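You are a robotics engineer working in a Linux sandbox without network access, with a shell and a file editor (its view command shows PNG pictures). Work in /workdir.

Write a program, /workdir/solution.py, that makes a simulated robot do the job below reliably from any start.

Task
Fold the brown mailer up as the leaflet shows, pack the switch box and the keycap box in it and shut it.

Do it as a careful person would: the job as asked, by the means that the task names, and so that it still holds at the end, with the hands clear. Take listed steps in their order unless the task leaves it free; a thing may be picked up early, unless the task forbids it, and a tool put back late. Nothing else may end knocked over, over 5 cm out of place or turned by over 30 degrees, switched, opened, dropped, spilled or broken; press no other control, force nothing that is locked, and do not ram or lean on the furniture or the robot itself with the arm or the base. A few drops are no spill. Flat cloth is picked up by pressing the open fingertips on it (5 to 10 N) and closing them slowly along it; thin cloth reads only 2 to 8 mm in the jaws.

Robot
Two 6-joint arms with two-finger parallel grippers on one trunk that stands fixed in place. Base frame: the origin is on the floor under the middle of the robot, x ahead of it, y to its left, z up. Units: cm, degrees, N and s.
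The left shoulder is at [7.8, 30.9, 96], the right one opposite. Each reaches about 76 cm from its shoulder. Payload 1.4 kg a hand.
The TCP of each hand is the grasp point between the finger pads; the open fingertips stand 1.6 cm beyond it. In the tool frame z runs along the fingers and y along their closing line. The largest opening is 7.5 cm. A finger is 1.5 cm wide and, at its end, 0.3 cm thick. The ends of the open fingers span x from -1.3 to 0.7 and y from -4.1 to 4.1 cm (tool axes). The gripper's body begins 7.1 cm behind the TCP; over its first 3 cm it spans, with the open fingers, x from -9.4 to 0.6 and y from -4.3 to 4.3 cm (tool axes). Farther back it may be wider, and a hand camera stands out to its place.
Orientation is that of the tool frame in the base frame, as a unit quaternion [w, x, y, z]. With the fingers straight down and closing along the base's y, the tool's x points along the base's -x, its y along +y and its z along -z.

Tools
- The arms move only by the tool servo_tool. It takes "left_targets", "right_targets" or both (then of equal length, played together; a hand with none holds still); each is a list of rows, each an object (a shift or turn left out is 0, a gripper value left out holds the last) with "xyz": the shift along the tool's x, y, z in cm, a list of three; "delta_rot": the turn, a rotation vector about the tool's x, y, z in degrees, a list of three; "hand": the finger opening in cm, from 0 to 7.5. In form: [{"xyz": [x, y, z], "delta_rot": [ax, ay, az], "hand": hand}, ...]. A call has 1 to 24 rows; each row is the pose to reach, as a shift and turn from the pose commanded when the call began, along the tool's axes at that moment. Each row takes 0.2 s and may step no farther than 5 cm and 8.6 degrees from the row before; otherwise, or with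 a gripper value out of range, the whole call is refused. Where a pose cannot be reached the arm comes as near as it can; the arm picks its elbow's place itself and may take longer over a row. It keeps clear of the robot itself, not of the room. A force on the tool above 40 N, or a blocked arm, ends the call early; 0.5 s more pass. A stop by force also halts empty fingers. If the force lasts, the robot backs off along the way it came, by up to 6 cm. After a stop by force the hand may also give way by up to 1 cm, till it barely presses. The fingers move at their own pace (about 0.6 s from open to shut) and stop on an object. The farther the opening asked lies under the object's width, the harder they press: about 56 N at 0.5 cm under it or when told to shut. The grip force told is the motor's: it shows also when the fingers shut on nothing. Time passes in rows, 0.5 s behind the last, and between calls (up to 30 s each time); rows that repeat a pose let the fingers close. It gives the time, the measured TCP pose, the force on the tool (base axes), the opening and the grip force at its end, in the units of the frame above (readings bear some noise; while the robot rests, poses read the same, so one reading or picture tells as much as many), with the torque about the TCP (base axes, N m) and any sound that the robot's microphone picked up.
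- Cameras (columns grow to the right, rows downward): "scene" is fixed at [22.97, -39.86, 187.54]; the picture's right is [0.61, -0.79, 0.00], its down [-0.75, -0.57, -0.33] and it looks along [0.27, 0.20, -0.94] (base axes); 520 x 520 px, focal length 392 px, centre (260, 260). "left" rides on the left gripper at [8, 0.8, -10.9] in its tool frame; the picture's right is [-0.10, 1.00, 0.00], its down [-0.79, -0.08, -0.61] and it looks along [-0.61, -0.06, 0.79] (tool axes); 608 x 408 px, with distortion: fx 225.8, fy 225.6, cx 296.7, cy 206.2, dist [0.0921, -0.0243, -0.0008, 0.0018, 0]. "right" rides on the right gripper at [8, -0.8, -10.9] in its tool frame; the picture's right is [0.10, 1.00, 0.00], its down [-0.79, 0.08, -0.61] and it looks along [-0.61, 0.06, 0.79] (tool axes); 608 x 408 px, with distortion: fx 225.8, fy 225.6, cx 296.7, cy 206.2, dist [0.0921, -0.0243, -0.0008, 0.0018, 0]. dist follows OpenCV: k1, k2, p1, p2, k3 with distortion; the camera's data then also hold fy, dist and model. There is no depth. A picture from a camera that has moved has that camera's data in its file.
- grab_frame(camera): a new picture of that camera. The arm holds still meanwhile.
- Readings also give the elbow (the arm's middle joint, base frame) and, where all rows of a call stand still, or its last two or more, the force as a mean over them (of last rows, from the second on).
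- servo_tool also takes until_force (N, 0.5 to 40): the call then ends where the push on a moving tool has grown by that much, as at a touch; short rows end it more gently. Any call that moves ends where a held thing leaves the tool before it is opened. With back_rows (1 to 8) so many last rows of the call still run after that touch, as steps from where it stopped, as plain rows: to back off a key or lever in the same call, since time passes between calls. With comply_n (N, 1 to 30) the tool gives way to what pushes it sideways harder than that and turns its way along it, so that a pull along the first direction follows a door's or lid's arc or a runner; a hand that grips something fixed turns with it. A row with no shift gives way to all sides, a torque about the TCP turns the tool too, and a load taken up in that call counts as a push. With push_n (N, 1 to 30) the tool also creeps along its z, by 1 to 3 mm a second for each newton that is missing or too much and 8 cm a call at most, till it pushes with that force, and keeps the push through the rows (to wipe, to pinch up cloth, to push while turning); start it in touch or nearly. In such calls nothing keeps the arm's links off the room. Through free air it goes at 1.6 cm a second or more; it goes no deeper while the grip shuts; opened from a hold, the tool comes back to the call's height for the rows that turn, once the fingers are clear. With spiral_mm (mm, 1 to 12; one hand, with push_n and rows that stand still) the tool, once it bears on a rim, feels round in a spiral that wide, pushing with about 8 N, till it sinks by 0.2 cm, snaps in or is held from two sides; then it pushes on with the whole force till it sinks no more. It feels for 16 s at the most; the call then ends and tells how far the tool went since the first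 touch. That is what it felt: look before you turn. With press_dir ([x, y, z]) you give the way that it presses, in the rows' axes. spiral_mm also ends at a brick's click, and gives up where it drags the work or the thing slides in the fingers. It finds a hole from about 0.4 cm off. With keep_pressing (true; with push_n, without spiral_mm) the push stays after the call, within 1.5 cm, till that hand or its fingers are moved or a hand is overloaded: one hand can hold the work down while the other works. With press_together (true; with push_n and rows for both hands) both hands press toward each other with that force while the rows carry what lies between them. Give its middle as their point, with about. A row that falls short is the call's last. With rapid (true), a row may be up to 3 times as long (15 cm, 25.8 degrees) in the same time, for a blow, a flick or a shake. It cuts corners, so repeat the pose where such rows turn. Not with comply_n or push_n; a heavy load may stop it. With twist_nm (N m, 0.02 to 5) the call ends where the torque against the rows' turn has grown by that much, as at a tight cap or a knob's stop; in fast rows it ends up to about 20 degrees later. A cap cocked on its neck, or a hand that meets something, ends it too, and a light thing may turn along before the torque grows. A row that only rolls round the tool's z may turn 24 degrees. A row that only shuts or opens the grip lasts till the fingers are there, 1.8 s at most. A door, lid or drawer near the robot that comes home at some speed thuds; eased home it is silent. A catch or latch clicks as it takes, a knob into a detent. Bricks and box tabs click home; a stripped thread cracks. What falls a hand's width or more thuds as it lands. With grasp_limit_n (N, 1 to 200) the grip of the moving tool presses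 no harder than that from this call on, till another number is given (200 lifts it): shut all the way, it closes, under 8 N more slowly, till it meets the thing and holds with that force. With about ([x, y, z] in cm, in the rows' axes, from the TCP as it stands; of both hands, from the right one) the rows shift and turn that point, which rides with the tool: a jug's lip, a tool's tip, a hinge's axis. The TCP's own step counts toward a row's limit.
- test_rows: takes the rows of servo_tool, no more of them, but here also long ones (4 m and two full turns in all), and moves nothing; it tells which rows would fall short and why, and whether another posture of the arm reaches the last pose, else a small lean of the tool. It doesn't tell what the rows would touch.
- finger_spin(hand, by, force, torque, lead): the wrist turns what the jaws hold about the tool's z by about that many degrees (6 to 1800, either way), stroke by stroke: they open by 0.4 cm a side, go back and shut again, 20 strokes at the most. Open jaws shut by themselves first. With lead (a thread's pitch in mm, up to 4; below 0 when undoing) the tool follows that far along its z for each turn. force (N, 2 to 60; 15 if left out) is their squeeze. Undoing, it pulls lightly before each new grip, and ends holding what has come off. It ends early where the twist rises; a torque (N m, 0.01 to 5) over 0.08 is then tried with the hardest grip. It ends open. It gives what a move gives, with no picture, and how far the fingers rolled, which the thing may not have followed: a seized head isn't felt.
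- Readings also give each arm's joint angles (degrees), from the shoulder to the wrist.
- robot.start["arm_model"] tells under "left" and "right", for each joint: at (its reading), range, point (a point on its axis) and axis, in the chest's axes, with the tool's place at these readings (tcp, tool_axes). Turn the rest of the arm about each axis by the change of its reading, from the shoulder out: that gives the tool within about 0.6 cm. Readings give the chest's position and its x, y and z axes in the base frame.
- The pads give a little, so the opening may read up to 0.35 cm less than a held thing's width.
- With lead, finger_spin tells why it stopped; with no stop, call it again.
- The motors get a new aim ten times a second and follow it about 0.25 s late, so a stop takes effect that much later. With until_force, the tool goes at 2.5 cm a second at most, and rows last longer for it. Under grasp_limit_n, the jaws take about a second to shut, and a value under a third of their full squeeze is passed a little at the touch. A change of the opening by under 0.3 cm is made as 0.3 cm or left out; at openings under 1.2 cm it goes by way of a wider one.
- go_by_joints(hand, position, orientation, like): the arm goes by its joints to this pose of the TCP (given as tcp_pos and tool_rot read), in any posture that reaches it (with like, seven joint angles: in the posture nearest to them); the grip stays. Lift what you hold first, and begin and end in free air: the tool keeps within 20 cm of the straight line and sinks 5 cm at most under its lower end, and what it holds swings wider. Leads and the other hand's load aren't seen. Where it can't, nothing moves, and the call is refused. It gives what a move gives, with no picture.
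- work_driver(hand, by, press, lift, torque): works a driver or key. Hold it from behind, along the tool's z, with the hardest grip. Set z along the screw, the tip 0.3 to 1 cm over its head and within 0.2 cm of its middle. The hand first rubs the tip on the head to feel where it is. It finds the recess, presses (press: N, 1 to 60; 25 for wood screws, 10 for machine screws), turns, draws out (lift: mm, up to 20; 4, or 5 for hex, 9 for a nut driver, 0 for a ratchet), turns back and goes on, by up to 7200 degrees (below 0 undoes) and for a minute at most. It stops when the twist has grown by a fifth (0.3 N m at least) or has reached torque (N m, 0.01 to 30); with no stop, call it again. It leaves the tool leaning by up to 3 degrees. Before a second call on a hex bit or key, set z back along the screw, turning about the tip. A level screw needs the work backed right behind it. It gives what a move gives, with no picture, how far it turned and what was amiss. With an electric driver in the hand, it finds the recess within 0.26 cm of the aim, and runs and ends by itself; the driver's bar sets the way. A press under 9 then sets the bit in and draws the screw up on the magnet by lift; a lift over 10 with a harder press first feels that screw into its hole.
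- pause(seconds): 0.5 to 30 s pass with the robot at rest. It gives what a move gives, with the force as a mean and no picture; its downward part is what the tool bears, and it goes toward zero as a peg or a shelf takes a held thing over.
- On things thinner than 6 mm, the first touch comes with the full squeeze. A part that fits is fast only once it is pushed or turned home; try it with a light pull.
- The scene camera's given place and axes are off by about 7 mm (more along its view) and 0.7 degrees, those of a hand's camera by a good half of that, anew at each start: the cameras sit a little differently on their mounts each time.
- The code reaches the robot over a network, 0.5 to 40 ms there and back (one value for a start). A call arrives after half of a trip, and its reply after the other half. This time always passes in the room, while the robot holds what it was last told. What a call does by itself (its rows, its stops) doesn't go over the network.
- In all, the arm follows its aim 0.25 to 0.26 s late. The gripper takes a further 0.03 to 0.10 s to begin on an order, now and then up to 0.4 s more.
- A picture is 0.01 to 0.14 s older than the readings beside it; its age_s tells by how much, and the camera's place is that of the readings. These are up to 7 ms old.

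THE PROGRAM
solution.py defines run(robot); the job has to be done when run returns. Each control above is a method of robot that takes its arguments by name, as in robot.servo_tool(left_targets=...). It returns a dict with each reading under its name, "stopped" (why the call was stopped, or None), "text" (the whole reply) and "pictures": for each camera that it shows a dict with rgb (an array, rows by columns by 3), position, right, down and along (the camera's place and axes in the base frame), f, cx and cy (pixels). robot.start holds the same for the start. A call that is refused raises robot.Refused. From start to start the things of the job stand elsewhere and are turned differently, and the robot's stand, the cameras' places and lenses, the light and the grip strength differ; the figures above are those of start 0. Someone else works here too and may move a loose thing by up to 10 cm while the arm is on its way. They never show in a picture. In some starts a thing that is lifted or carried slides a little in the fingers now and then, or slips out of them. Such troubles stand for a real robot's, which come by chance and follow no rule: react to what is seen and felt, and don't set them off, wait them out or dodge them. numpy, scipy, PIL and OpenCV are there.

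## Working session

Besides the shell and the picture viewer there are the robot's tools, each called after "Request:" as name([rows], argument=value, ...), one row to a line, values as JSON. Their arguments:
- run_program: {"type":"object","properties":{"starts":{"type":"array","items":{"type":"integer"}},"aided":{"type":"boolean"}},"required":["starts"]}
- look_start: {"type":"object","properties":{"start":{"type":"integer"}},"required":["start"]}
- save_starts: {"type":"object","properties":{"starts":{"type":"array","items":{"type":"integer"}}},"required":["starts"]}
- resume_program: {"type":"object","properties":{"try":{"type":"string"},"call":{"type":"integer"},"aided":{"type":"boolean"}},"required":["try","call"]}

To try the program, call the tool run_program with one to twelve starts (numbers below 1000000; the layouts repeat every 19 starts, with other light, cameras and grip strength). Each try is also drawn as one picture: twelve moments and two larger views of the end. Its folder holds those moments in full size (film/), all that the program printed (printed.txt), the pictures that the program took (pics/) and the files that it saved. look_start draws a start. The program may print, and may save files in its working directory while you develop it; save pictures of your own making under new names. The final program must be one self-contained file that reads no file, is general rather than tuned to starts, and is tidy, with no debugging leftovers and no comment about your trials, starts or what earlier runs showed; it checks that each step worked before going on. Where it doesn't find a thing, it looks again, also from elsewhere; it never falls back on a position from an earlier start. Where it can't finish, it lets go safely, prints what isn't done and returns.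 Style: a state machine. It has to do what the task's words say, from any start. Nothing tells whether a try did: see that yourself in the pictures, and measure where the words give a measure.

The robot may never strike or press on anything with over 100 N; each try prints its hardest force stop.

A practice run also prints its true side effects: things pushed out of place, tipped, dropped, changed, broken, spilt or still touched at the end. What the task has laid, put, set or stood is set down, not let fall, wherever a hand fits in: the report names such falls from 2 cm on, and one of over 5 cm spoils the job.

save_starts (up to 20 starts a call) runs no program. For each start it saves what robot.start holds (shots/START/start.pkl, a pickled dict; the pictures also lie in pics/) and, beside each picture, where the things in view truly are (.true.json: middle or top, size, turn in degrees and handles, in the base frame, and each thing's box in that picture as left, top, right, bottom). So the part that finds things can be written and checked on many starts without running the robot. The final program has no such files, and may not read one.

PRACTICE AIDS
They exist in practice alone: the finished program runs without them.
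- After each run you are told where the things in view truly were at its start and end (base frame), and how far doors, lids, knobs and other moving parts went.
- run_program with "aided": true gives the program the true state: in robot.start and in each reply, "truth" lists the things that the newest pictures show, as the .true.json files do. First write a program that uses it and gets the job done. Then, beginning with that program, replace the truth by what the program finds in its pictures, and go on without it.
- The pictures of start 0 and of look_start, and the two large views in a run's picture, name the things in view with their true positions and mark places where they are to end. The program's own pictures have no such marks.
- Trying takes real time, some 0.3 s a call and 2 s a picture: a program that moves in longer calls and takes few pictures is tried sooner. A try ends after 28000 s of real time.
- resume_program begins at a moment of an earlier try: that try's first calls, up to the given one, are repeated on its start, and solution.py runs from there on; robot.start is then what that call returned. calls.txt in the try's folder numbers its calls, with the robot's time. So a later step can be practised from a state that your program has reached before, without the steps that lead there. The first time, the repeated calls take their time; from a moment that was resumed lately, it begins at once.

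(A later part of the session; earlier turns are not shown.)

```bash
cd /workdir; cat dev/xp2.py
```

```text
import pickle
LOG=open('log.txt','w')
def log(*a): print(*a,file=LOG,flush=True)
np.set_printoptions(suppress=True,linewidth=200)
TN={'front wall':'front','back wall':'back','lid':'lid','tuck flap':'flap'}
for _s,_t in (('left','+'),('right','-')):
    TN.update({f'{_s} outer wall':'outer'+_t,f'{_s} wall top':'top'+_t,f'{_s} inner wall':'inner'+_t,f'{_s} front ear':'front ear'+_t,f'{_s} back ear':'back ear'+_t,f'{_s} lid wing':'wing'+_t})
AB={'front':'F','back':'B','lid':'L','flap':'T'}
for _t in '+-': AB.update({'outer'+_t:'o'+_t,'top'+_t:'t'+_t,'inner'+_t:'i'+_t,'front ear'+_t:'fe'+_t,'back ear'+_t:'be'+_t,'wing'+_t:'w'+_t})
class Spy:
    def __init__(s,r,n=0):
        s.r=r; s.n=n; s.start=r.start; s.Refused=r.Refused; s.T={}; s.note(r.start); s.shown={}
    def note(s,r):
        for t in r.get('truth') or []: s.T[t['name']]=t
    def folds(s): return {TN[n[13:]]:t['now'] for n,t in s.T.items() if n[13:] in TN}
    def tsum(s,full=False):
        t=s.T.get('brown mailer')
        if not t: return ''
        o=f"M{t['centre'][0]},{t['centre'][1]},{t['centre'][2]-74:.1f} {wrap(t['yaw']+90):.0f}"+(f" t{t['tilt']}" if t['tilt'] else '')
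        for k,v in sorted(s.folds().items()):
            if abs(v-s.shown.get(k,0))>1.6 or full and abs(v)>1.6: o+=f" {AB[k]}={v:.0f}"; s.shown[k]=v
        return o
    def __getattr__(s,k):
        f=getattr(s.r,k)
        def g(**a):
            s.n+=1; r=f(**a); s.note(r)
            odd=[l[:150] for l in r['text'].split('\n') if not l.startswith(('left_','right_','time_s','chest','left joints allow','right joints allow','stops so far','taken')) and l]
            if odd: log('  call',s.n,odd)
            return r
        return g
def mkarm(d):
    a=Arm.__new__(Arm); a.__dict__.update(d); a.goal=Aim(**d['goal'])
    a.__dict__.setdefault('anchored',False); a.__dict__.setdefault('effort',np.zeros(6))
    return a
MIR=np.diag([1.,-1,1])
class X:
    """experiment helper in the mailer's frame, mirrored by side"""
    def __init__(s,robot,dq=None,state=None):
        global JOB; JOB=s
        s.spy=Spy(robot); s.side=1; s.box=Mailer(0,0,0); s.mock=type(robot).__name__=='Mock'
        if state:
            st=pickle.loads(state); s.g=Rig.__new__(Rig); s.g.robot=s.spy; s.g.arms={h:mkarm(d) for h,d in st['arms'].items()}; s.g.reply=robot.start; s.spy.n=st['n']
            if 'M' in st: s.box=Mailer(*st['M'][1][:2],np.degrees(np.arctan2(st['M'][0][1,0],st['M'][0][0,0])))
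            else: s.box.__dict__.update(st['box']); s.side=st['side']; s.spy.T={**st['T'],**s.spy.T}
        else:
            s.g=Rig(s.spy)
            for h in HANDS: s.g.arms[h].offset=np.radians(dq[h]); s.g.arms[h].resync(); s.g.anchor(h)
            s.frame(True)
    def save(s,tag):
        pickle.dump({'arms':{h:dict(vars(a),goal=vars(a.goal)) for h,a in s.g.arms.items()},'n':s.spy.n,'box':vars(s.box),'side':s.side,'T':s.spy.T},open(tag+'.st','wb')); log('SAVED',tag,'call',s.spy.n,s.spy.tsum(True))
    def frame(s,force=False):
        if s.mock and not force: return
        t=s.spy.T['brown mailer']; s.box.x,s.box.y=t['centre'][:2]; s.box.yaw=wrap(t['yaw']+90)
        if not s.mock: s.box.fold.update(s.spy.folds())
    def nm(s,n): return n if n in CREASES else n+('+' if s.side>0 else '-')
    def fold(s,n): return s.box.fold[s.nm(n)]
    def ex(s,**k):
        for n,v in k.items(): s.box.fold[s.nm(n.replace('_',' '))]=v
    @property
    def hw(s): return HANDS[s.side<0]
    @property
    def hh(s): return HANDS[s.side>0]
    def W(s,a):
        R,t=s.box.place(); m=np.eye(3)
        if s.side<0: R=R@MIR; m=MIR
        return Aim(R@a.p+t,R@a.R@m,a.grip,R@a.force)
    def L(s,a):
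        R,t=s.box.place(); m=np.eye(3)
        if s.side<0: R=R@MIR; m=MIR
        return Aim(R.T@(a.p-t),R.T@a.R@m,a.grip,R.T@a.force)
    def at(s,who): return s.L(s.g.arms[s.hw if who=='w' else s.hh].goal)
    def mv(s,w=None,h=None,speed=18,settle='',**k):
        P={n:[s.W(a) for a in (p if isinstance(p,list) else [p])] for n,p in ((s.hw,w),(s.hh,h)) if p is not None}
        try: s.g.move(P,speed,**k)
        except Blocked: pass
        for n in P:
            a=s.g.arms[n]; p,R,_=a.fk(a.q_goal+a.offset); e=np.degrees(np.linalg.norm(log_rot(R.T@a.goal.R)))
            if e>3: log('UNREACH',s.spy.n,n,round(e),np.degrees(a.q_goal).round())
        if settle: s.g.settle([n for c,n in (('w',s.hw),('h',s.hh)) if c in settle])
    def park(s,who):
        n=s.hw if who=='w' else s.hh; sg=1 if n=='left' else -1
        try: s.g.move({n:Aim((33,sg*36,96),lean(0,10,0),None)})
        except Blocked: pass
    def st(s,tag='',hands='wh'):
        o=f'{tag} #{s.spy.n}'
        for c,n in (('w',s.hw),('h',s.hh)):
            if c in hands:
                a=s.g.arms[n]; p=s.L(a.pose()).p; f=s.L(Aim(p,np.eye(3),None,a.force)).force
                o+=f" {c}:{p.round(1).tolist()} e{(p-s.L(a.goal).p).round(1).tolist()} F{f.round().astype(int).tolist()}".replace(', ',',')
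        log(o,'' if s.mock else s.spy.tsum())
    def snap(s,*cams):
        for c in cams: s.spy.grab_frame(camera={'w':s.hw,'h':s.hh,'s':'scene'}[c])
DQ18={'left':[0.26,-0.05,0.83,-0.55,2.01,1.95],'right':[-0.17,1.52,-1.62,2.05,1.13,3.12]}
def cs(t): return np.cos(np.radians(t)),np.sin(np.radians(t))
U,V=vec(1,0,0),vec(0,1,0)
def axes(z,y):
    z=unit(z); y=unit(y-np.dot(y,z)*z); return np.column_stack([np.cross(y,z),y,z])
def fing(p,R,g,side=0,f=(0,0,0)): return Aim(vec(*p)-side*g/2*R[:,1],R,g,f)
def turned(a,R,c): return Aim(R@(a.p-c)+c,R@a.R,a.grip,a.force)
def P(th,g,v=-4,r=2.2,f=0,pitch=25):
    c,s=cs(th); return Aim((-5.15-r*c,v,.15+r*s),rot(V,th-90)@lean(90,pitch,90),g,(0,0,-f))
def back_off(a,d,g=None): return Aim(a.p-d*a.R[:,2],a.R,g)
def RL(lat,pitch): return rot(U,-lat)@lean(0,pitch,0)
def carry(x,pose,aim,who='h',n=None):
    b=x.box; a=vec(b.x,b.y,b.yaw); d=vec(*pose)-a; n=n or int(1+abs(d[2])/12); W=[]
    for k in range(1,n+1): b.x,b.y,b.yaw=a+d*k/n; W.append(x.W(aim))
    x.mv(**{who:[x.L(w) for w in W]},speed=8,settle=who)
def tilt(a,ph): return turned(a,rot(U,ph),vec(0,-21,0))
def Wg(b,g=4,out=0):
    n=rot(V,-min(b,90))@UP; ln=np.interp(b,[0,20,90],[52,52,40]); d=vec(0,-cs(ln)[1],-cs(ln)[0])
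    return fing(vec(5.15,12.65+out,.15)+rot(V,-b)@vec(11.9,0,-.15)+2*d,axes(d,-n),g,1)
def Fl(b,out=0):
    n=rot(V,-min(b,80))@UP; ln=np.interp(b,[0,20,90],[52,52,38]); d=vec(0,-cs(ln)[1],-cs(ln)[0]); g=np.interp(b,[90,130],[4,7])
    return fing(vec(5.15,7.3+out,.15)+rot(V,-b)@vec(17.4,0,-.15)+np.interp(b,[9,35,90,130],[2.2,4.2,4.2,3.2])*d,axes(d,-n),g,1)
def on(x,name,u,v,w=0,**fold):
    """point of a panel (given for the + side) in the mirrored box frame"""
    F=x.box.frames(**{x.nm(k.replace('_',' ')):a for k,a in fold.items()}); R,t=F[x.nm(name)]; m=vec(1,x.side,1)
    return (R@(m*vec(u,v,w))+t)*m
EA=[0,30,60,90,120,150]
def Ear(x,which,e,r=3.4,z=2.6,off=.5):
    lat,pit={'back':((48,48,48,48,35,15),(0,5,10,25,42,50)),'front':((10,10,20,25,30,30),(42,40,35,30,25,18))}[which]
    sg=1 if which=='back' else -1
    return Aim(on(x,which+' ear',sg*(5.15+z),8.5+r,-off,**{which+'_ear':e}),RL(np.interp(e,EA,lat),np.interp(e,EA,pit)),0)
def grab_front(x,v=-4):
    x.frame(); F=x.fold('front'); a=P(F,3,v)
    x.mv(h=[a.shifted(9*UP,3),a.shifted(4.5*UP,3)],settle='h'); x.mv(h=[a,P(F,0,v),P(F,0,v),P(F,0,v),P(F,0,v),P(88,0,v)],speed=8); x.ex(front=88)
def ear(x,which,top=150,hold=8):
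    a=Ear(x,which,-12); x.mv(w=[back_off(a,9,0),back_off(a,4,0)],settle='w'); x.mv(w=a,speed=8); x.st('at ear','w')
    for es in ((15,30),(45,60),(75,90),(105,120),(135,top)):
        x.ex(**{which+'_ear':es[-1]}); x.mv(w=[Ear(x,which,e) for e in es],speed=4); x.st(f'e{es[-1]}','w')
    x.snap('w','h'); x.spy.pause(seconds=hold); x.ex(**{which+'_ear':90})
    x.mv(w=[Ear(x,which,e) for e in (135,120,100,80)],speed=8); x.st('back','w'); x.mv(w=back_off(Ear(x,which,80),8)); x.st('off','w')
def Sd(x,o,ph=0,r=4.0,out=0,u=-.7):
    """worker's -v finger on the outside of the inner panel"""
    t=o+ph
    lat=np.interp(t,[0,40,90,180,240],[48,45,30,10,0]); pit=np.interp(t,[0,40,90,130],[5,12,30,38]); g=np.interp(t,[150,180,225,270],[0,5.5,5.5,2.2])
    off=np.interp(t,[0,40,150,180,230],[.8,.45,.35,.1,0])
    p=on(x,'inner',u,15.32+r,-off,outer=o,top=ph/2,inner=ph/2)+out*V
    return fing(p,RL(lat,pit),g,-1)
def push_back(x):
    B=x.fold('back')
    x.mv(w=[Fl(B-14,out=9).shifted(2*UP,4),Fl(B-14,out=6)],settle='w'); x.mv(w=[Fl(B-14),Fl(80),Fl(98)],speed=6); x.st('pushed back','w'); x.ex(back=82)
    x.mv(w=[Fl(78),Fl(78,out=8)],speed=10); x.st('off','w')
def Lp(b,out=0,r=9.): return Aim(vec(5.15,7+out,.15)+rot(V,-b)@vec(r,0,-.8),RL(50,min(0,(b-90)*.4)),0)
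def push_back(x):
    B=x.fold('back')
    x.mv(w=[Lp(B-16,out=9)],settle='w'); x.mv(w=[Lp(B-16),Lp(80),Lp(97)],speed=6); x.st('pushed back','w'); x.ex(back=82)
    x.mv(w=[Lp(72),Lp(72,out=9)],speed=10); x.st('off','w')
def Tp(b,r=19.,g=6,pit=32):
    return fing(vec(5.15,3,.15)+rot(V,-b)@vec(r,0,-.15)+vec(1.,0,0),rot(V,-pit)@lean(-90,22,-90),g,1)
def push_back(x):
    B=x.fold('back')+.7*x.fold('lid'); a=Tp(B-10)
    x.mv(w=[back_off(Tp(B+8,r=21),3,6),a],settle='w'); x.mv(w=[Tp(b) for b in (B,(B+100)/2,100)],speed=6); x.snap('w'); x.st('pushed back','w'); x.ex(back=82)
    x.mv(w=[Tp(82),back_off(Tp(82),5)],speed=10); x.snap('w'); x.st('off','w')
def Tp(b,out=0):
    R=RL(48,18); return Aim(vec(5.15,7.3+out,.15)+rot(V,-b)@vec(18.8,0,-.15)+4*R[:,2]-.65*R[:,0],R,0)
def push_back(x):
    B=x.fold('back')+.7*x.fold('lid')
    x.mv(w=[Tp(B-8,out=7)],settle='w'); x.mv(w=[Tp(B-8),Tp(85),Tp(104)],speed=6); x.snap('w'); x.st('pushed back','w'); x.ex(back=82)
    x.mv(w=[Tp(80),Tp(80,out=7)],speed=10); x.snap('w'); x.st('off','w')
def Cl(g,z=.45,f=0): return Aim((.7,-8.55,z),RL(0,36),g,(0,0,-f))
def side_wall(x,PH,ph=6):
    x.mv(h=tilt(PH,ph),speed=5,settle='h'); x.st('tilted','h')
    a=Aim((0,23.5,1.3),RL(48,5),0)
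    x.mv(w=[Aim((0,26,14),RL(48,5),0),a.shifted(2*UP)],settle='w'); x.mv(w=[a,a.shifted(-4.3*V)],speed=4); x.snap('w'); x.st('under')
    x.mv(h=PH,speed=4,settle='h'); x.st('lowered'); x.frame()
    for os in ((15,30,45),(60,75,90)):
        x.ex(outer=os[-1]); x.mv(w=[Sd(x,o) for o in os],speed=5); x.st(f'o{os[-1]}','w')
    x.save('i')
    for ps in ((20,40,60),(75,90),(105,120),(135,150),(165,180)):
        x.ex(top=ps[-1]/2,inner=ps[-1]/2); x.mv(w=[Sd(x,90,p) for p in ps],speed=4); x.snap('h'); x.st(f'p{ps[-1]}','w')
    R=RL(0,38); x.mv(w=[Aim((-.7,8.5,2.0),R,0)]*5); x.snap('h'); x.st('squeezed','w'); log(x.g.arms[x.hw].gap)
    x.mv(w=[Aim((-.7,8.5,2.4),R,4)]*4); x.snap('h'); x.st('open','w'); x.save('j')
def Sd(x,o,ph=0,out=0,u=-.7):
    t=o+ph; r=np.interp(t,[90,180,250],[4,4.3,4.7])
    lat=np.interp(t,[0,40,90,180,240],[48,45,30,10,0]); pit=np.interp(t,[0,40,90,130],[5,12,30,38]); g=np.interp(t,[150,180,215,255],[0,5.5,5.5,3.2])
    off=np.interp(t,[0,40,150,180,230],[.8,.45,.35,.1,0]); f=np.interp(t,[0,20,90,105],[0,1.2,1.5,3])
    p=on(x,'inner',u,15.32+r,-off,outer=o,top=min(.8*ph,88),inner=ph-min(.8*ph,88))+out*V
    return fing(p,RL(lat,pit),g,-1,f*vec(0,-cs(t)[1],cs(t)[0]))
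def roll(x):
    for ps in ((20,40,60),(75,90),(105,120),(135,150),(162,)):
        x.ex(top=ps[-1]/2,inner=ps[-1]/2); x.mv(w=[Sd(x,90,p) for p in ps],speed=4); x.snap('h'); x.st(f'p{ps[-1]}','w')
    R=RL(0,38); x.mv(w=[Aim((-.7,8.3,1.3),R,2.6,(0,0,-2))]*2); x.snap('h'); x.st('down','w')
    x.mv(w=[Aim((-.7,8.5,1.3),R,0)]*5); x.snap('h'); x.st('squeezed','w'); log(x.g.arms[x.hw].gap)
    x.mv(w=[Aim((-.7,8.5,1.6),R,4)]*4); x.snap('h'); x.st('open','w'); x.save('j')
def Sd(x,o,ph=0,out=0,u=-.7):
    t=o+ph; r=np.interp(t,[90,130,200,227,247],[3.8,3.2,3.2,4,5.1])
    lat=np.interp(t,[0,40,90,180,220],[48,45,30,5,0]); pit=np.interp(t,[0,40,90,130],[5,12,30,38]); g=np.interp(t,[135,175,215,247],[0,7,7,4])
    off=np.interp(t,[0,40,150,180,230],[.8,.45,.35,.1,0]); f=np.interp(t,[0,20,90,105,200,247],[0,1.2,1.5,2.8,3.2,2.5])
    p=on(x,'inner',u,15.32+r,-off,outer=o,top=min(.8*ph,88),inner=ph-min(.8*ph,88))+out*V
    return fing(p,RL(lat,pit),g,-1,f*vec(0,-cs(t)[1],cs(t)[0]))
def roll(x):
    for ps in ((20,40,60),(75,90),(105,120),(137,),(147,157)):
        x.ex(top=ps[-1]/2,inner=ps[-1]/2); x.mv(w=[Sd(x,90,p) for p in ps],speed=4); x.snap('h'); x.st(f'p{ps[-1]}','w')
    R=RL(0,38)
    x.mv(w=[Aim((-.7,8.4,1.2),R,2.2)]*2+[Aim((-.7,8.5,1.2),R,0)]*5); x.snap('h'); x.st('squeezed','w'); log(x.g.arms[x.hw].gap)
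    x.mv(w=[Aim((-.7,8.5,1.6),R,4)]*4); x.snap('h'); x.st('open','w'); x.save('j')
def latch(x):
    R=RL(0,38)
    def A(z,g,f=0): return Aim((-.4,8.5,z),R,g,(0,0,-f))
    for g in (1.0,1.05,.9,1.1):
        x.mv(w=[A(1.9,2.2)]*2+[A(1.9,g)]*5); c='click' in x.g.reply['text']; x.st(f'sq {x.g.arms[x.hw].gap}','w')
        if not c: x.mv(w=A(.5,None,6),speed=2); c='click' in x.g.reply['text']; x.st('drag','w')
        x.mv(w=[A(1.,2.5)]*3); x.snap('h')
        if c: break
    x.st('latched','w')
def side_wall(x,PH,ph=8):
    x.mv(h=tilt(PH,ph),speed=5,settle='h'); x.st('tilted','h')
    a=Aim((0,23.5,1.3),RL(48,5),0)
    x.mv(w=[Aim((0,26,14),RL(48,5),0),a.shifted(2*UP)],settle='w'); x.mv(w=[a,a.shifted(-4.3*V)],speed=4); x.snap('w'); x.st('under')
    x.mv(h=PH,speed=4,settle='h'); x.st('lowered'); x.frame()
    for os in ((15,30,45),(60,75,90)):
        x.ex(outer=os[-1]); x.mv(w=[Sd(x,o) for o in os],speed=5); x.st(f'o{os[-1]}','w')
    x.save('i')
    for ps in ((20,40,60),(75,90),(105,120),(137,),(147,157)):
        x.ex(top=ps[-1]/2,inner=ps[-1]/2); x.mv(w=[Sd(x,90,p) for p in ps],speed=4); x.snap('h'); x.st(f'p{ps[-1]}','w')
    latch(x); x.save('j')
def fresh(x,who):
    n=x.hw if who=='w' else x.hh; x.g.arms[n].anchored=False; x.g.anchor(n)
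def Wn(x,w,a=5.5,r=3.8,L=8,f=None):
    lat,pit=np.interp(w,EA,(50,50,50,48,35,15)),np.interp(w,EA,(5,8,12,25,42,50)); f=np.interp(w,[0,20,120],[0,2,5]) if f is None else f
    return Aim(on(x,'wing',11+a,7.75+r,-.55,wing=w,lid=L),RL(lat,pit),0,-f*vec(cs(w)[0],cs(w)[1],0))
def wing(x,top=120):
    a=Wn(x,-20); x.mv(w=[Aim((2,22,17),a.R,0),back_off(a,5,0)],settle='w'); x.mv(w=a,speed=8); x.st('at wing','w')
    for es in ((0,15,30),(45,60),(75,90),(100,top)):
        x.ex(wing=es[-1]); x.mv(w=[Wn(x,e) for e in es],speed=4); x.snap('h'); x.st(f'w{es[-1]}','w')
    x.ex(wing=60); x.mv(w=[Wn(x,e,f=0) for e in (100,80,60,45)],speed=8); x.mv(w=back_off(Wn(x,45,f=0),6)); x.snap('h'); x.st('off','w')
def Wl(g,z=1.,f=2,u=-1.2): return Aim((u,-8.5,z),RL(0,42),g,(0,0,-f))
def hold_wall(x):
    a=Wl(3.5,1.5,0); x.mv(h=[back_off(a,13,3.5),back_off(a,8,3.5)],settle='h'); x.mv(h=[a,Wl(3.5,1,0)],speed=8); x.mv(h=[Wl(0)]*4); x.st('holding','h')
def let_go(x,who):
    a=x.at(who); x.mv(**{who:[a.shifted(0*UP,3.5)]*3+[back_off(a,10,3.5)]}); fresh(x,who)
def Fp(x,T,g,L=8,p=60,f=0):
    return Aim(on(x,'flap',20.93+2.3,4.3,.15,flap=T,lid=L),rot(V,-T-L+2)@lean(-90,p,-90),g,(f,0,0))
def flap(x,top=120):
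    L=x.fold('lid'); a=Fp(x,0,4,L); x.mv(w=[back_off(a,14,4),back_off(a,7,4)],settle='w'); x.mv(w=a,speed=8); x.mv(w=[Fp(x,0,0,L)]*4); x.st('flap pinched','w')
    for ts in ((15,30),(45,60),(75,90),(100,top)):
        x.ex(flap=ts[-1]); x.mv(w=[Fp(x,t,0,f=min(t/30,3)) for t in ts],speed=4); x.snap('h'); x.st(f'T{ts[-1]}','w')
    x.ex(flap=65); x.mv(w=[Fp(x,t,0) for t in (100,80,65)]+[Fp(x,65,3)]*3+[back_off(Fp(x,65,3),8)],speed=8); x.snap('h'); x.st('off','w')
def Fp(x,T,g,L=8,p=68,f=0):
    return Aim(on(x,'flap',20.93+2.3,4.6,.15,flap=T,lid=L),rot(V,-T-L+2)@lean(-90,p,-90),g,(f,0,0))
def flap(x,top=106):
    L=x.fold('lid'); a=Fp(x,0,4,L); x.mv(w=[back_off(a,14,4),back_off(a,7,4)],settle='w'); x.mv(w=a,speed=8); x.mv(w=[Fp(x,0,0,L)]*4); x.st('flap pinched','w')
    l=lambda t: np.interp(t,[0,60],[L,-20])
    for ts in ((15,30),(45,60),(75,90),(top,)):
        x.ex(flap=ts[-1],lid=l(ts[-1])); x.mv(w=[Fp(x,t,0,l(t),f=min(t/20,4.5)) for t in ts],speed=4); x.snap('h'); x.st(f'T{ts[-1]}','w')
    x.ex(flap=55,lid=3); x.mv(w=[Fp(x,80,0,-10),Fp(x,55,0,3)]+[Fp(x,55,3,3)]*3+[back_off(Fp(x,55,3,3),8)],speed=8); x.snap('h'); x.st('off','w')
def push(x,w=None,h=None,most=6,n=2,who='wh',speed=4):
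    x.mv(w=w,h=h,speed=speed); A=[x.g.arms[nm] for c,nm in (('w',x.hw),('h',x.hh)) if c in who and (c=='h' or w is not None)]
    for k in range(n):
        off=[a for a in A if np.linalg.norm(a.miss())>.25]
        if not off: break
        for a in off: a.strain(most)
        try: x.g.move({a.name:a.goal for a in off})
        except Blocked: pass
def relax(x,who='wh'):
    for c,nm in (('w',x.hw),('h',x.hh)):
        if c in who: x.g.arms[nm].effort=np.zeros(6)
def Wn(x,w,a=5.5,r=4.1,L=12,f=None):
    lat,pit=np.interp(w,EA,(50,50,50,48,38,15)),np.interp(w,EA,(3,5,10,22,38,50)); f=np.interp(w,[0,15,120],[0,3,7]) if f is None else f
    return Aim(on(x,'wing',11+a,7.75+r,-.5,wing=w,lid=L),RL(lat,pit),0,-f*vec(cs(w)[0],cs(w)[1],0))
def wing(x,top=120):
    a=Wn(x,-25); x.mv(w=[Aim((2,22,17),a.R,0),back_off(a,5,0)],settle='w'); x.mv(w=a,speed=8); x.st('at wing','w')
    for es in ((0,15,25),(40,),(55,),(70,),(85,),(100,),(top,)):
        x.ex(wing=es[-1]); push(x,w=[Wn(x,e,L=np.interp(e,[0,25,60,110],[10,18,16,6])) for e in es],who='w',n=1); x.snap('h'); x.st(f'w{es[-1]}')
    relax(x); x.ex(wing=60); x.mv(w=[Wn(x,e,f=0,L=8) for e in (100,80,60,45)],speed=8); x.mv(w=back_off(Wn(x,45,f=0),6)); x.snap('h'); x.st('off','w')
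def Wl(g,z=2.,f=0,u=-1.5): return Aim((u,-8.5,z),RL(0,45),g,(0,0,-f))
def hold_wall(x):
    x.mv(h=[Wl(3.5,11,u=-3),Wl(3.5,7.5,u=-2)],settle='h'); x.mv(h=[Wl(3.5,3.2)],speed=8); x.mv(h=[Wl(0,3.2)]*4+[Wl(0,3.2,3)]); x.st('holding','h')
def let_go(x,who):
    a=x.at(who); x.mv(**{who:[a.shifted(0*UP,3.5)]*3+[a.shifted(vec(-1,0,7),3.5),a.shifted(vec(-4,0,10),3.5)]}); fresh(x,who)
def Wp(x,w,g,L=0,p=52,a=4.6,d=1.9,f=0):
    return Aim(on(x,'wing',11+a,7.75+d,.15,wing=w,lid=L),rot(V,-L+1)@lean(w-90,p,w-90),g,(f,0,0))
def wing(x,top=110):
    L=x.fold('lid'); a=Wp(x,0,4,L); x.mv(w=[back_off(a,13,4),back_off(a,6,4)],settle='w'); x.mv(w=a,speed=8); x.mv(w=[Wp(x,0,0,L)]*4); x.st('wing pinched','w')
    for es in ((15,30),(45,60),(75,90),(100,top)):
        x.ex(wing=es[-1],lid=0); x.mv(w=[Wp(x,e,0) for e in es],speed=4); x.snap('h'); x.st(f'w{es[-1]}')
    x.ex(wing=60); x.mv(w=[Wp(x,e,0) for e in (100,80,60)]+[Wp(x,60,3)]*3+[back_off(Wp(x,60,3),8)],speed=8); x.snap('h'); x.st('off','w')
def flap(x,top=100):
    L=x.fold('lid'); a=Fp(x,0,4,L); x.mv(w=[back_off(a,14,4),back_off(a,7,4)],settle='w'); x.mv(w=a,speed=8); x.mv(w=[Fp(x,0,0,L)]*4); x.st('flap pinched','w')
    l=lambda t: np.interp(t,[0,50],[L,-12])
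    for ts in ((15,30),(45,60),(75,90),(top,)):
        x.ex(flap=ts[-1],lid=l(ts[-1])); x.mv(w=[Fp(x,t,0,l(t),f=min(t/20,4.5)) for t in ts],speed=4); x.snap('h'); x.st(f'T{ts[-1]}','w')
    x.ex(flap=50,lid=1); x.mv(w=[Fp(x,75,0,-6),Fp(x,50,0,1)]+[Fp(x,50,3,1)]*3+[back_off(Fp(x,50,3,1),8)],speed=8); x.snap('h'); x.st('off','w')
def mir(a): return Aim(a.p@MIR,MIR@a.R@MIR,a.grip,a.force@MIR)
def Wq(x,w,L,a=6.6,d=3.0,f=None):
    f=np.interp(w,[55,60,100],[0,1.5,7]) if f is None else f
    n=rot(V,-L)@vec(cs(w)[0],cs(w)[1],0)
    return Aim(on(x,'wing',11+a,7.75+d,-.35,wing=w,lid=L),RL(55,10),0,-f*n)
def both(x,A,**k): push(x,w=A,h=[mir(a) for a in A],**k)
def wings_in(x):
    a=Wq(x,35,0); A=[Aim((0,20,16),a.R,0),back_off(a,4,0),a]; x.mv(w=A,h=[mir(a) for a in A],settle='wh'); x.st('at wings')
    for w in (55,70,85,98):
        x.ex(wing=w); both(x,[Wq(x,w,0)],n=1); x.snap('s','w'); x.st(f'w{w}')
    x.save('n')
    for L in (12,24,36,46,54):
        x.ex(lid=L); both(x,[Wq(x,98,L)],n=1); x.snap('s','w'); x.st(f'L{L}')
    relax(x); A=[Wq(x,90,54,f=0).shifted(.5*V),Wq(x,90,54,f=0).shifted(vec(0,6,3))]; x.mv(w=A,h=[mir(a) for a in A],speed=8); x.snap('s','w'); x.st('off'); x.spy.pause(seconds=10); x.snap('s','w'); x.st('later'); x.save('o')
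def Sq(x,v,g,f=0,back=.7,p=65,L=0):
    R=rot(V,-L+1)@lean(-90,p,-90); return fing(on(x,'lid',11+5.6,v,.15-back,lid=L),R,g,1,(0,-f,0))
def squash(x):
    a=Sq(x,13,3.9); x.mv(w=[back_off(a,6,3.9),a],settle='w'); x.st('beside','w')
    for v,f,w in ((9.5,1,60),(8,5,88),(6.5,5,115),(5,3,135)):
        x.ex(wing=w); push(x,w=[Sq(x,v,3.9,f)],who='w',n=1); x.snap('h'); x.st(f'v{v}')
    relax(x); x.ex(wing=170); x.mv(w=[Sq(x,4.5,g,0,.3) for g in (3,2,1,0,0,0,0)]); x.snap('h','w'); x.st('squashed'); log(x.g.arms[x.hw].gap)
    x.mv(w=[Sq(x,4.5,g,0,.6) for g in (1.5,3,4.5,6,7,7)]); x.ex(wing=95); x.mv(w=Sq(x,13,7)); x.snap('h','w'); x.st('off','w'); x.spy.pause(seconds=20); x.snap('w'); x.spy.shown={}; x.st('later','w')
def Wl(g,z=2.,f=0,u=-2.2): return Aim((u,-8.5,z),RL(0,48),g,(0,0,-f))
def hold_wall(x):
    x.mv(h=[Wl(3.5,11,u=-5),Wl(3.5,8,u=-3.5)],settle='h'); x.mv(h=[Wl(3.5,4.2)],speed=8); x.mv(h=[Wl(0,4.2)]*4+[Wl(0,4.2,3)]); x.st('holding','h')
def let_go(x,who):
    a=x.at(who); x.mv(**{who:[a.shifted(0*UP,3.5)]*3+[a.shifted(vec(-2,0,5),3.5),a.shifted(vec(-6,0,9),3.5)]}); fresh(x,who)
def Cs(x,L,T,rf=3.9,rl=3.9,g=None,v=2.,f=0,pit=None):
    a=on(x,'flap',20.93+rf,v,0,lid=L,flap=T); b=on(x,'lid',20.93-rl,v,0,lid=L); d=b-a
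    pit=max(np.degrees(np.arctan2(d[2],d[0])),np.interp(L,[5,45],[5,-12])) if pit is None else pit
    return fing(a,rot(V,-pit)@lean(-90,42,-90),min(np.linalg.norm(d),7.4) if g is None else g,-1,(0,0,-f))
def shut(x):
    L,T=x.fold('lid'),x.fold('flap'); a=Cs(x,L,T,g=7.4); x.mv(w=[a.shifted(vec(0,6,5),7.4),a.shifted(1.5*UP)],settle='w'); x.st('above','w')
    for L,T,f in ((20,48,1),(35,53,2),(45,60,2),(46,75,2),(46,90,2),(48,108,2),(57,108,3),(65,106,3)):
        x.ex(lid=L,flap=T); x.mv(w=Cs(x,L,T,f=f),speed=3); x.mv(w=[Cs(x,L,T,f=f)]*2); x.snap('h'); x.st(f'L{L} T{T} g{x.g.arms[x.hw].gap}','w')
    x.save('r')
    for L,g,pit,f in ((70,6,22,5),(78,7.4,12,8),(90,7.4,0,10)):
        x.ex(lid=L,flap=95); x.mv(w=fing(on(x,'lid',17.,2,0,lid=L),rot(V,-pit)@lean(-90,42,-90),g,1,(0,0,-f)),speed=2); x.snap('h'); x.st(f'L{L}','w')
    x.mv(w=x.at('w').shifted(8*UP)); x.snap('h'); x.st('off','w'); x.spy.pause(seconds=30); x.snap('h','w'); x.spy.shown={}; x.st('later','w')
def Cs(x,L,T,pit,rf=3.1,g=None,v=1.5,f=0,slack=0):
    a=on(x,'flap',20.93+rf,v,0,lid=L,flap=T); b=on(x,'lid',20.93,v,0,lid=L); n=vec(cs(L)[0],0,cs(L)[1]); y=vec(cs(pit)[0],0,cs(pit)[1])
    return fing(a,rot(V,-pit)@lean(-90,42,-90),min((b-a)@n/(y@n)+slack,7.4) if g is None else g,-1,(0,0,-f))
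def shut(x):
    L,T=x.fold('lid'),x.fold('flap'); a=Cs(x,L,T,15,g=5).shifted(.25*U,5); x.mv(w=[a.shifted(vec(-2,6,3),5),a.shifted(1.*UP)],settle='w'); x.st('above','w')
    for L,T,pit,g,f in ((4,62,12,5,1),(12,70,8,5.5,2),(22,72,2,6,2),(34,72,-4,6,2),(44,74,-6,None,2),(45,90,0,None,2),(47,108,10,None,2),(57,108,20,None,3),(66,106,28,None,3)):
        a=Cs(x,L,T,pit,g=g,f=f); x.ex(lid=L,flap=T); x.mv(w=a,speed=3); x.mv(w=[a]*2); x.snap('h'); x.st(f'L{L} T{T} g{x.g.arms[x.hw].gap}','w')
    x.save('r')
    for L,g,pit,f in ((70,5.5,22,5),(78,7.4,12,8),(90,7.4,0,10)):
        x.ex(lid=L,flap=95); x.mv(w=fing(on(x,'lid',17.8,1.5,0,lid=L),rot(V,-pit)@lean(-90,42,-90),g,1,(0,0,-f)),speed=2); x.snap('h'); x.st(f'L{L}','w')
    x.mv(w=x.at('w').shifted(8*UP)); x.snap('h'); x.st('off','w'); x.spy.pause(seconds=30); x.snap('h','w'); x.spy.shown={}; x.st('later','w')
def Cb(x,L,T,a_,rf=3.4,v=1.5):
    a=on(x,'flap',20.93+rf,v,0,lid=L,flap=T); d=on(x,'lid',11+a_,v,0,lid=L)-a
    return fing(a,rot(V,-np.degrees(np.arctan2(d[2],d[0])))@lean(-90,42,-90),min(np.linalg.norm(d),7.4),-1)
def shut(x):
    L,T=x.fold('lid'),x.fold('flap'); a=Cs(x,L,T,15,3.4,g=7.4).shifted(.25*U,7.4); x.mv(w=[a.shifted(vec(-2,6,3),7.4),a.shifted(1.*UP)],settle='w'); x.st('above','w')
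    for L,T,pit,f in ((4,60,15,1),(12,67,10,1.5),(22,70,2,1.5),(32,72,-6,1)):
        a=Cs(x,L,T,pit,3.4,g=7.4,f=f); x.ex(lid=L,flap=T); push(x,w=[a],who='w',n=1); x.snap('h'); x.st(f'L{L} T{T}','w')
    for L,T,a_ in ((37,82,4.6),(40,92,4),(42,102,3.7),(45,113,3.7),(55,113,5),(65,112,6.3)):
        a=Cb(x,L,T,a_); x.ex(lid=L,flap=T); push(x,w=[a],who='w',n=2,speed=3); x.snap('h'); x.st(f'L{L} T{T} g{x.g.arms[x.hw].gap}','w')
    x.save('r')
    for L,g,pit,f in ((71,5.5,18,2),(79,7.4,8,5),(90,7.4,0,8)):
        x.ex(lid=L,flap=95); push(x,w=[fing(on(x,'lid',17.5,1.5,0,lid=L),rot(V,-pit)@lean(-90,42,-90),g,1,(0,0,-f))],who='w',speed=2); x.snap('h'); x.st(f'L{L}','w')
    relax(x); x.mv(w=x.at('w').shifted(8*UP)); x.snap('h'); x.st('off','w'); x.spy.pause(seconds=30); x.snap('h','w'); x.spy.shown={}; x.st('later','w')
```

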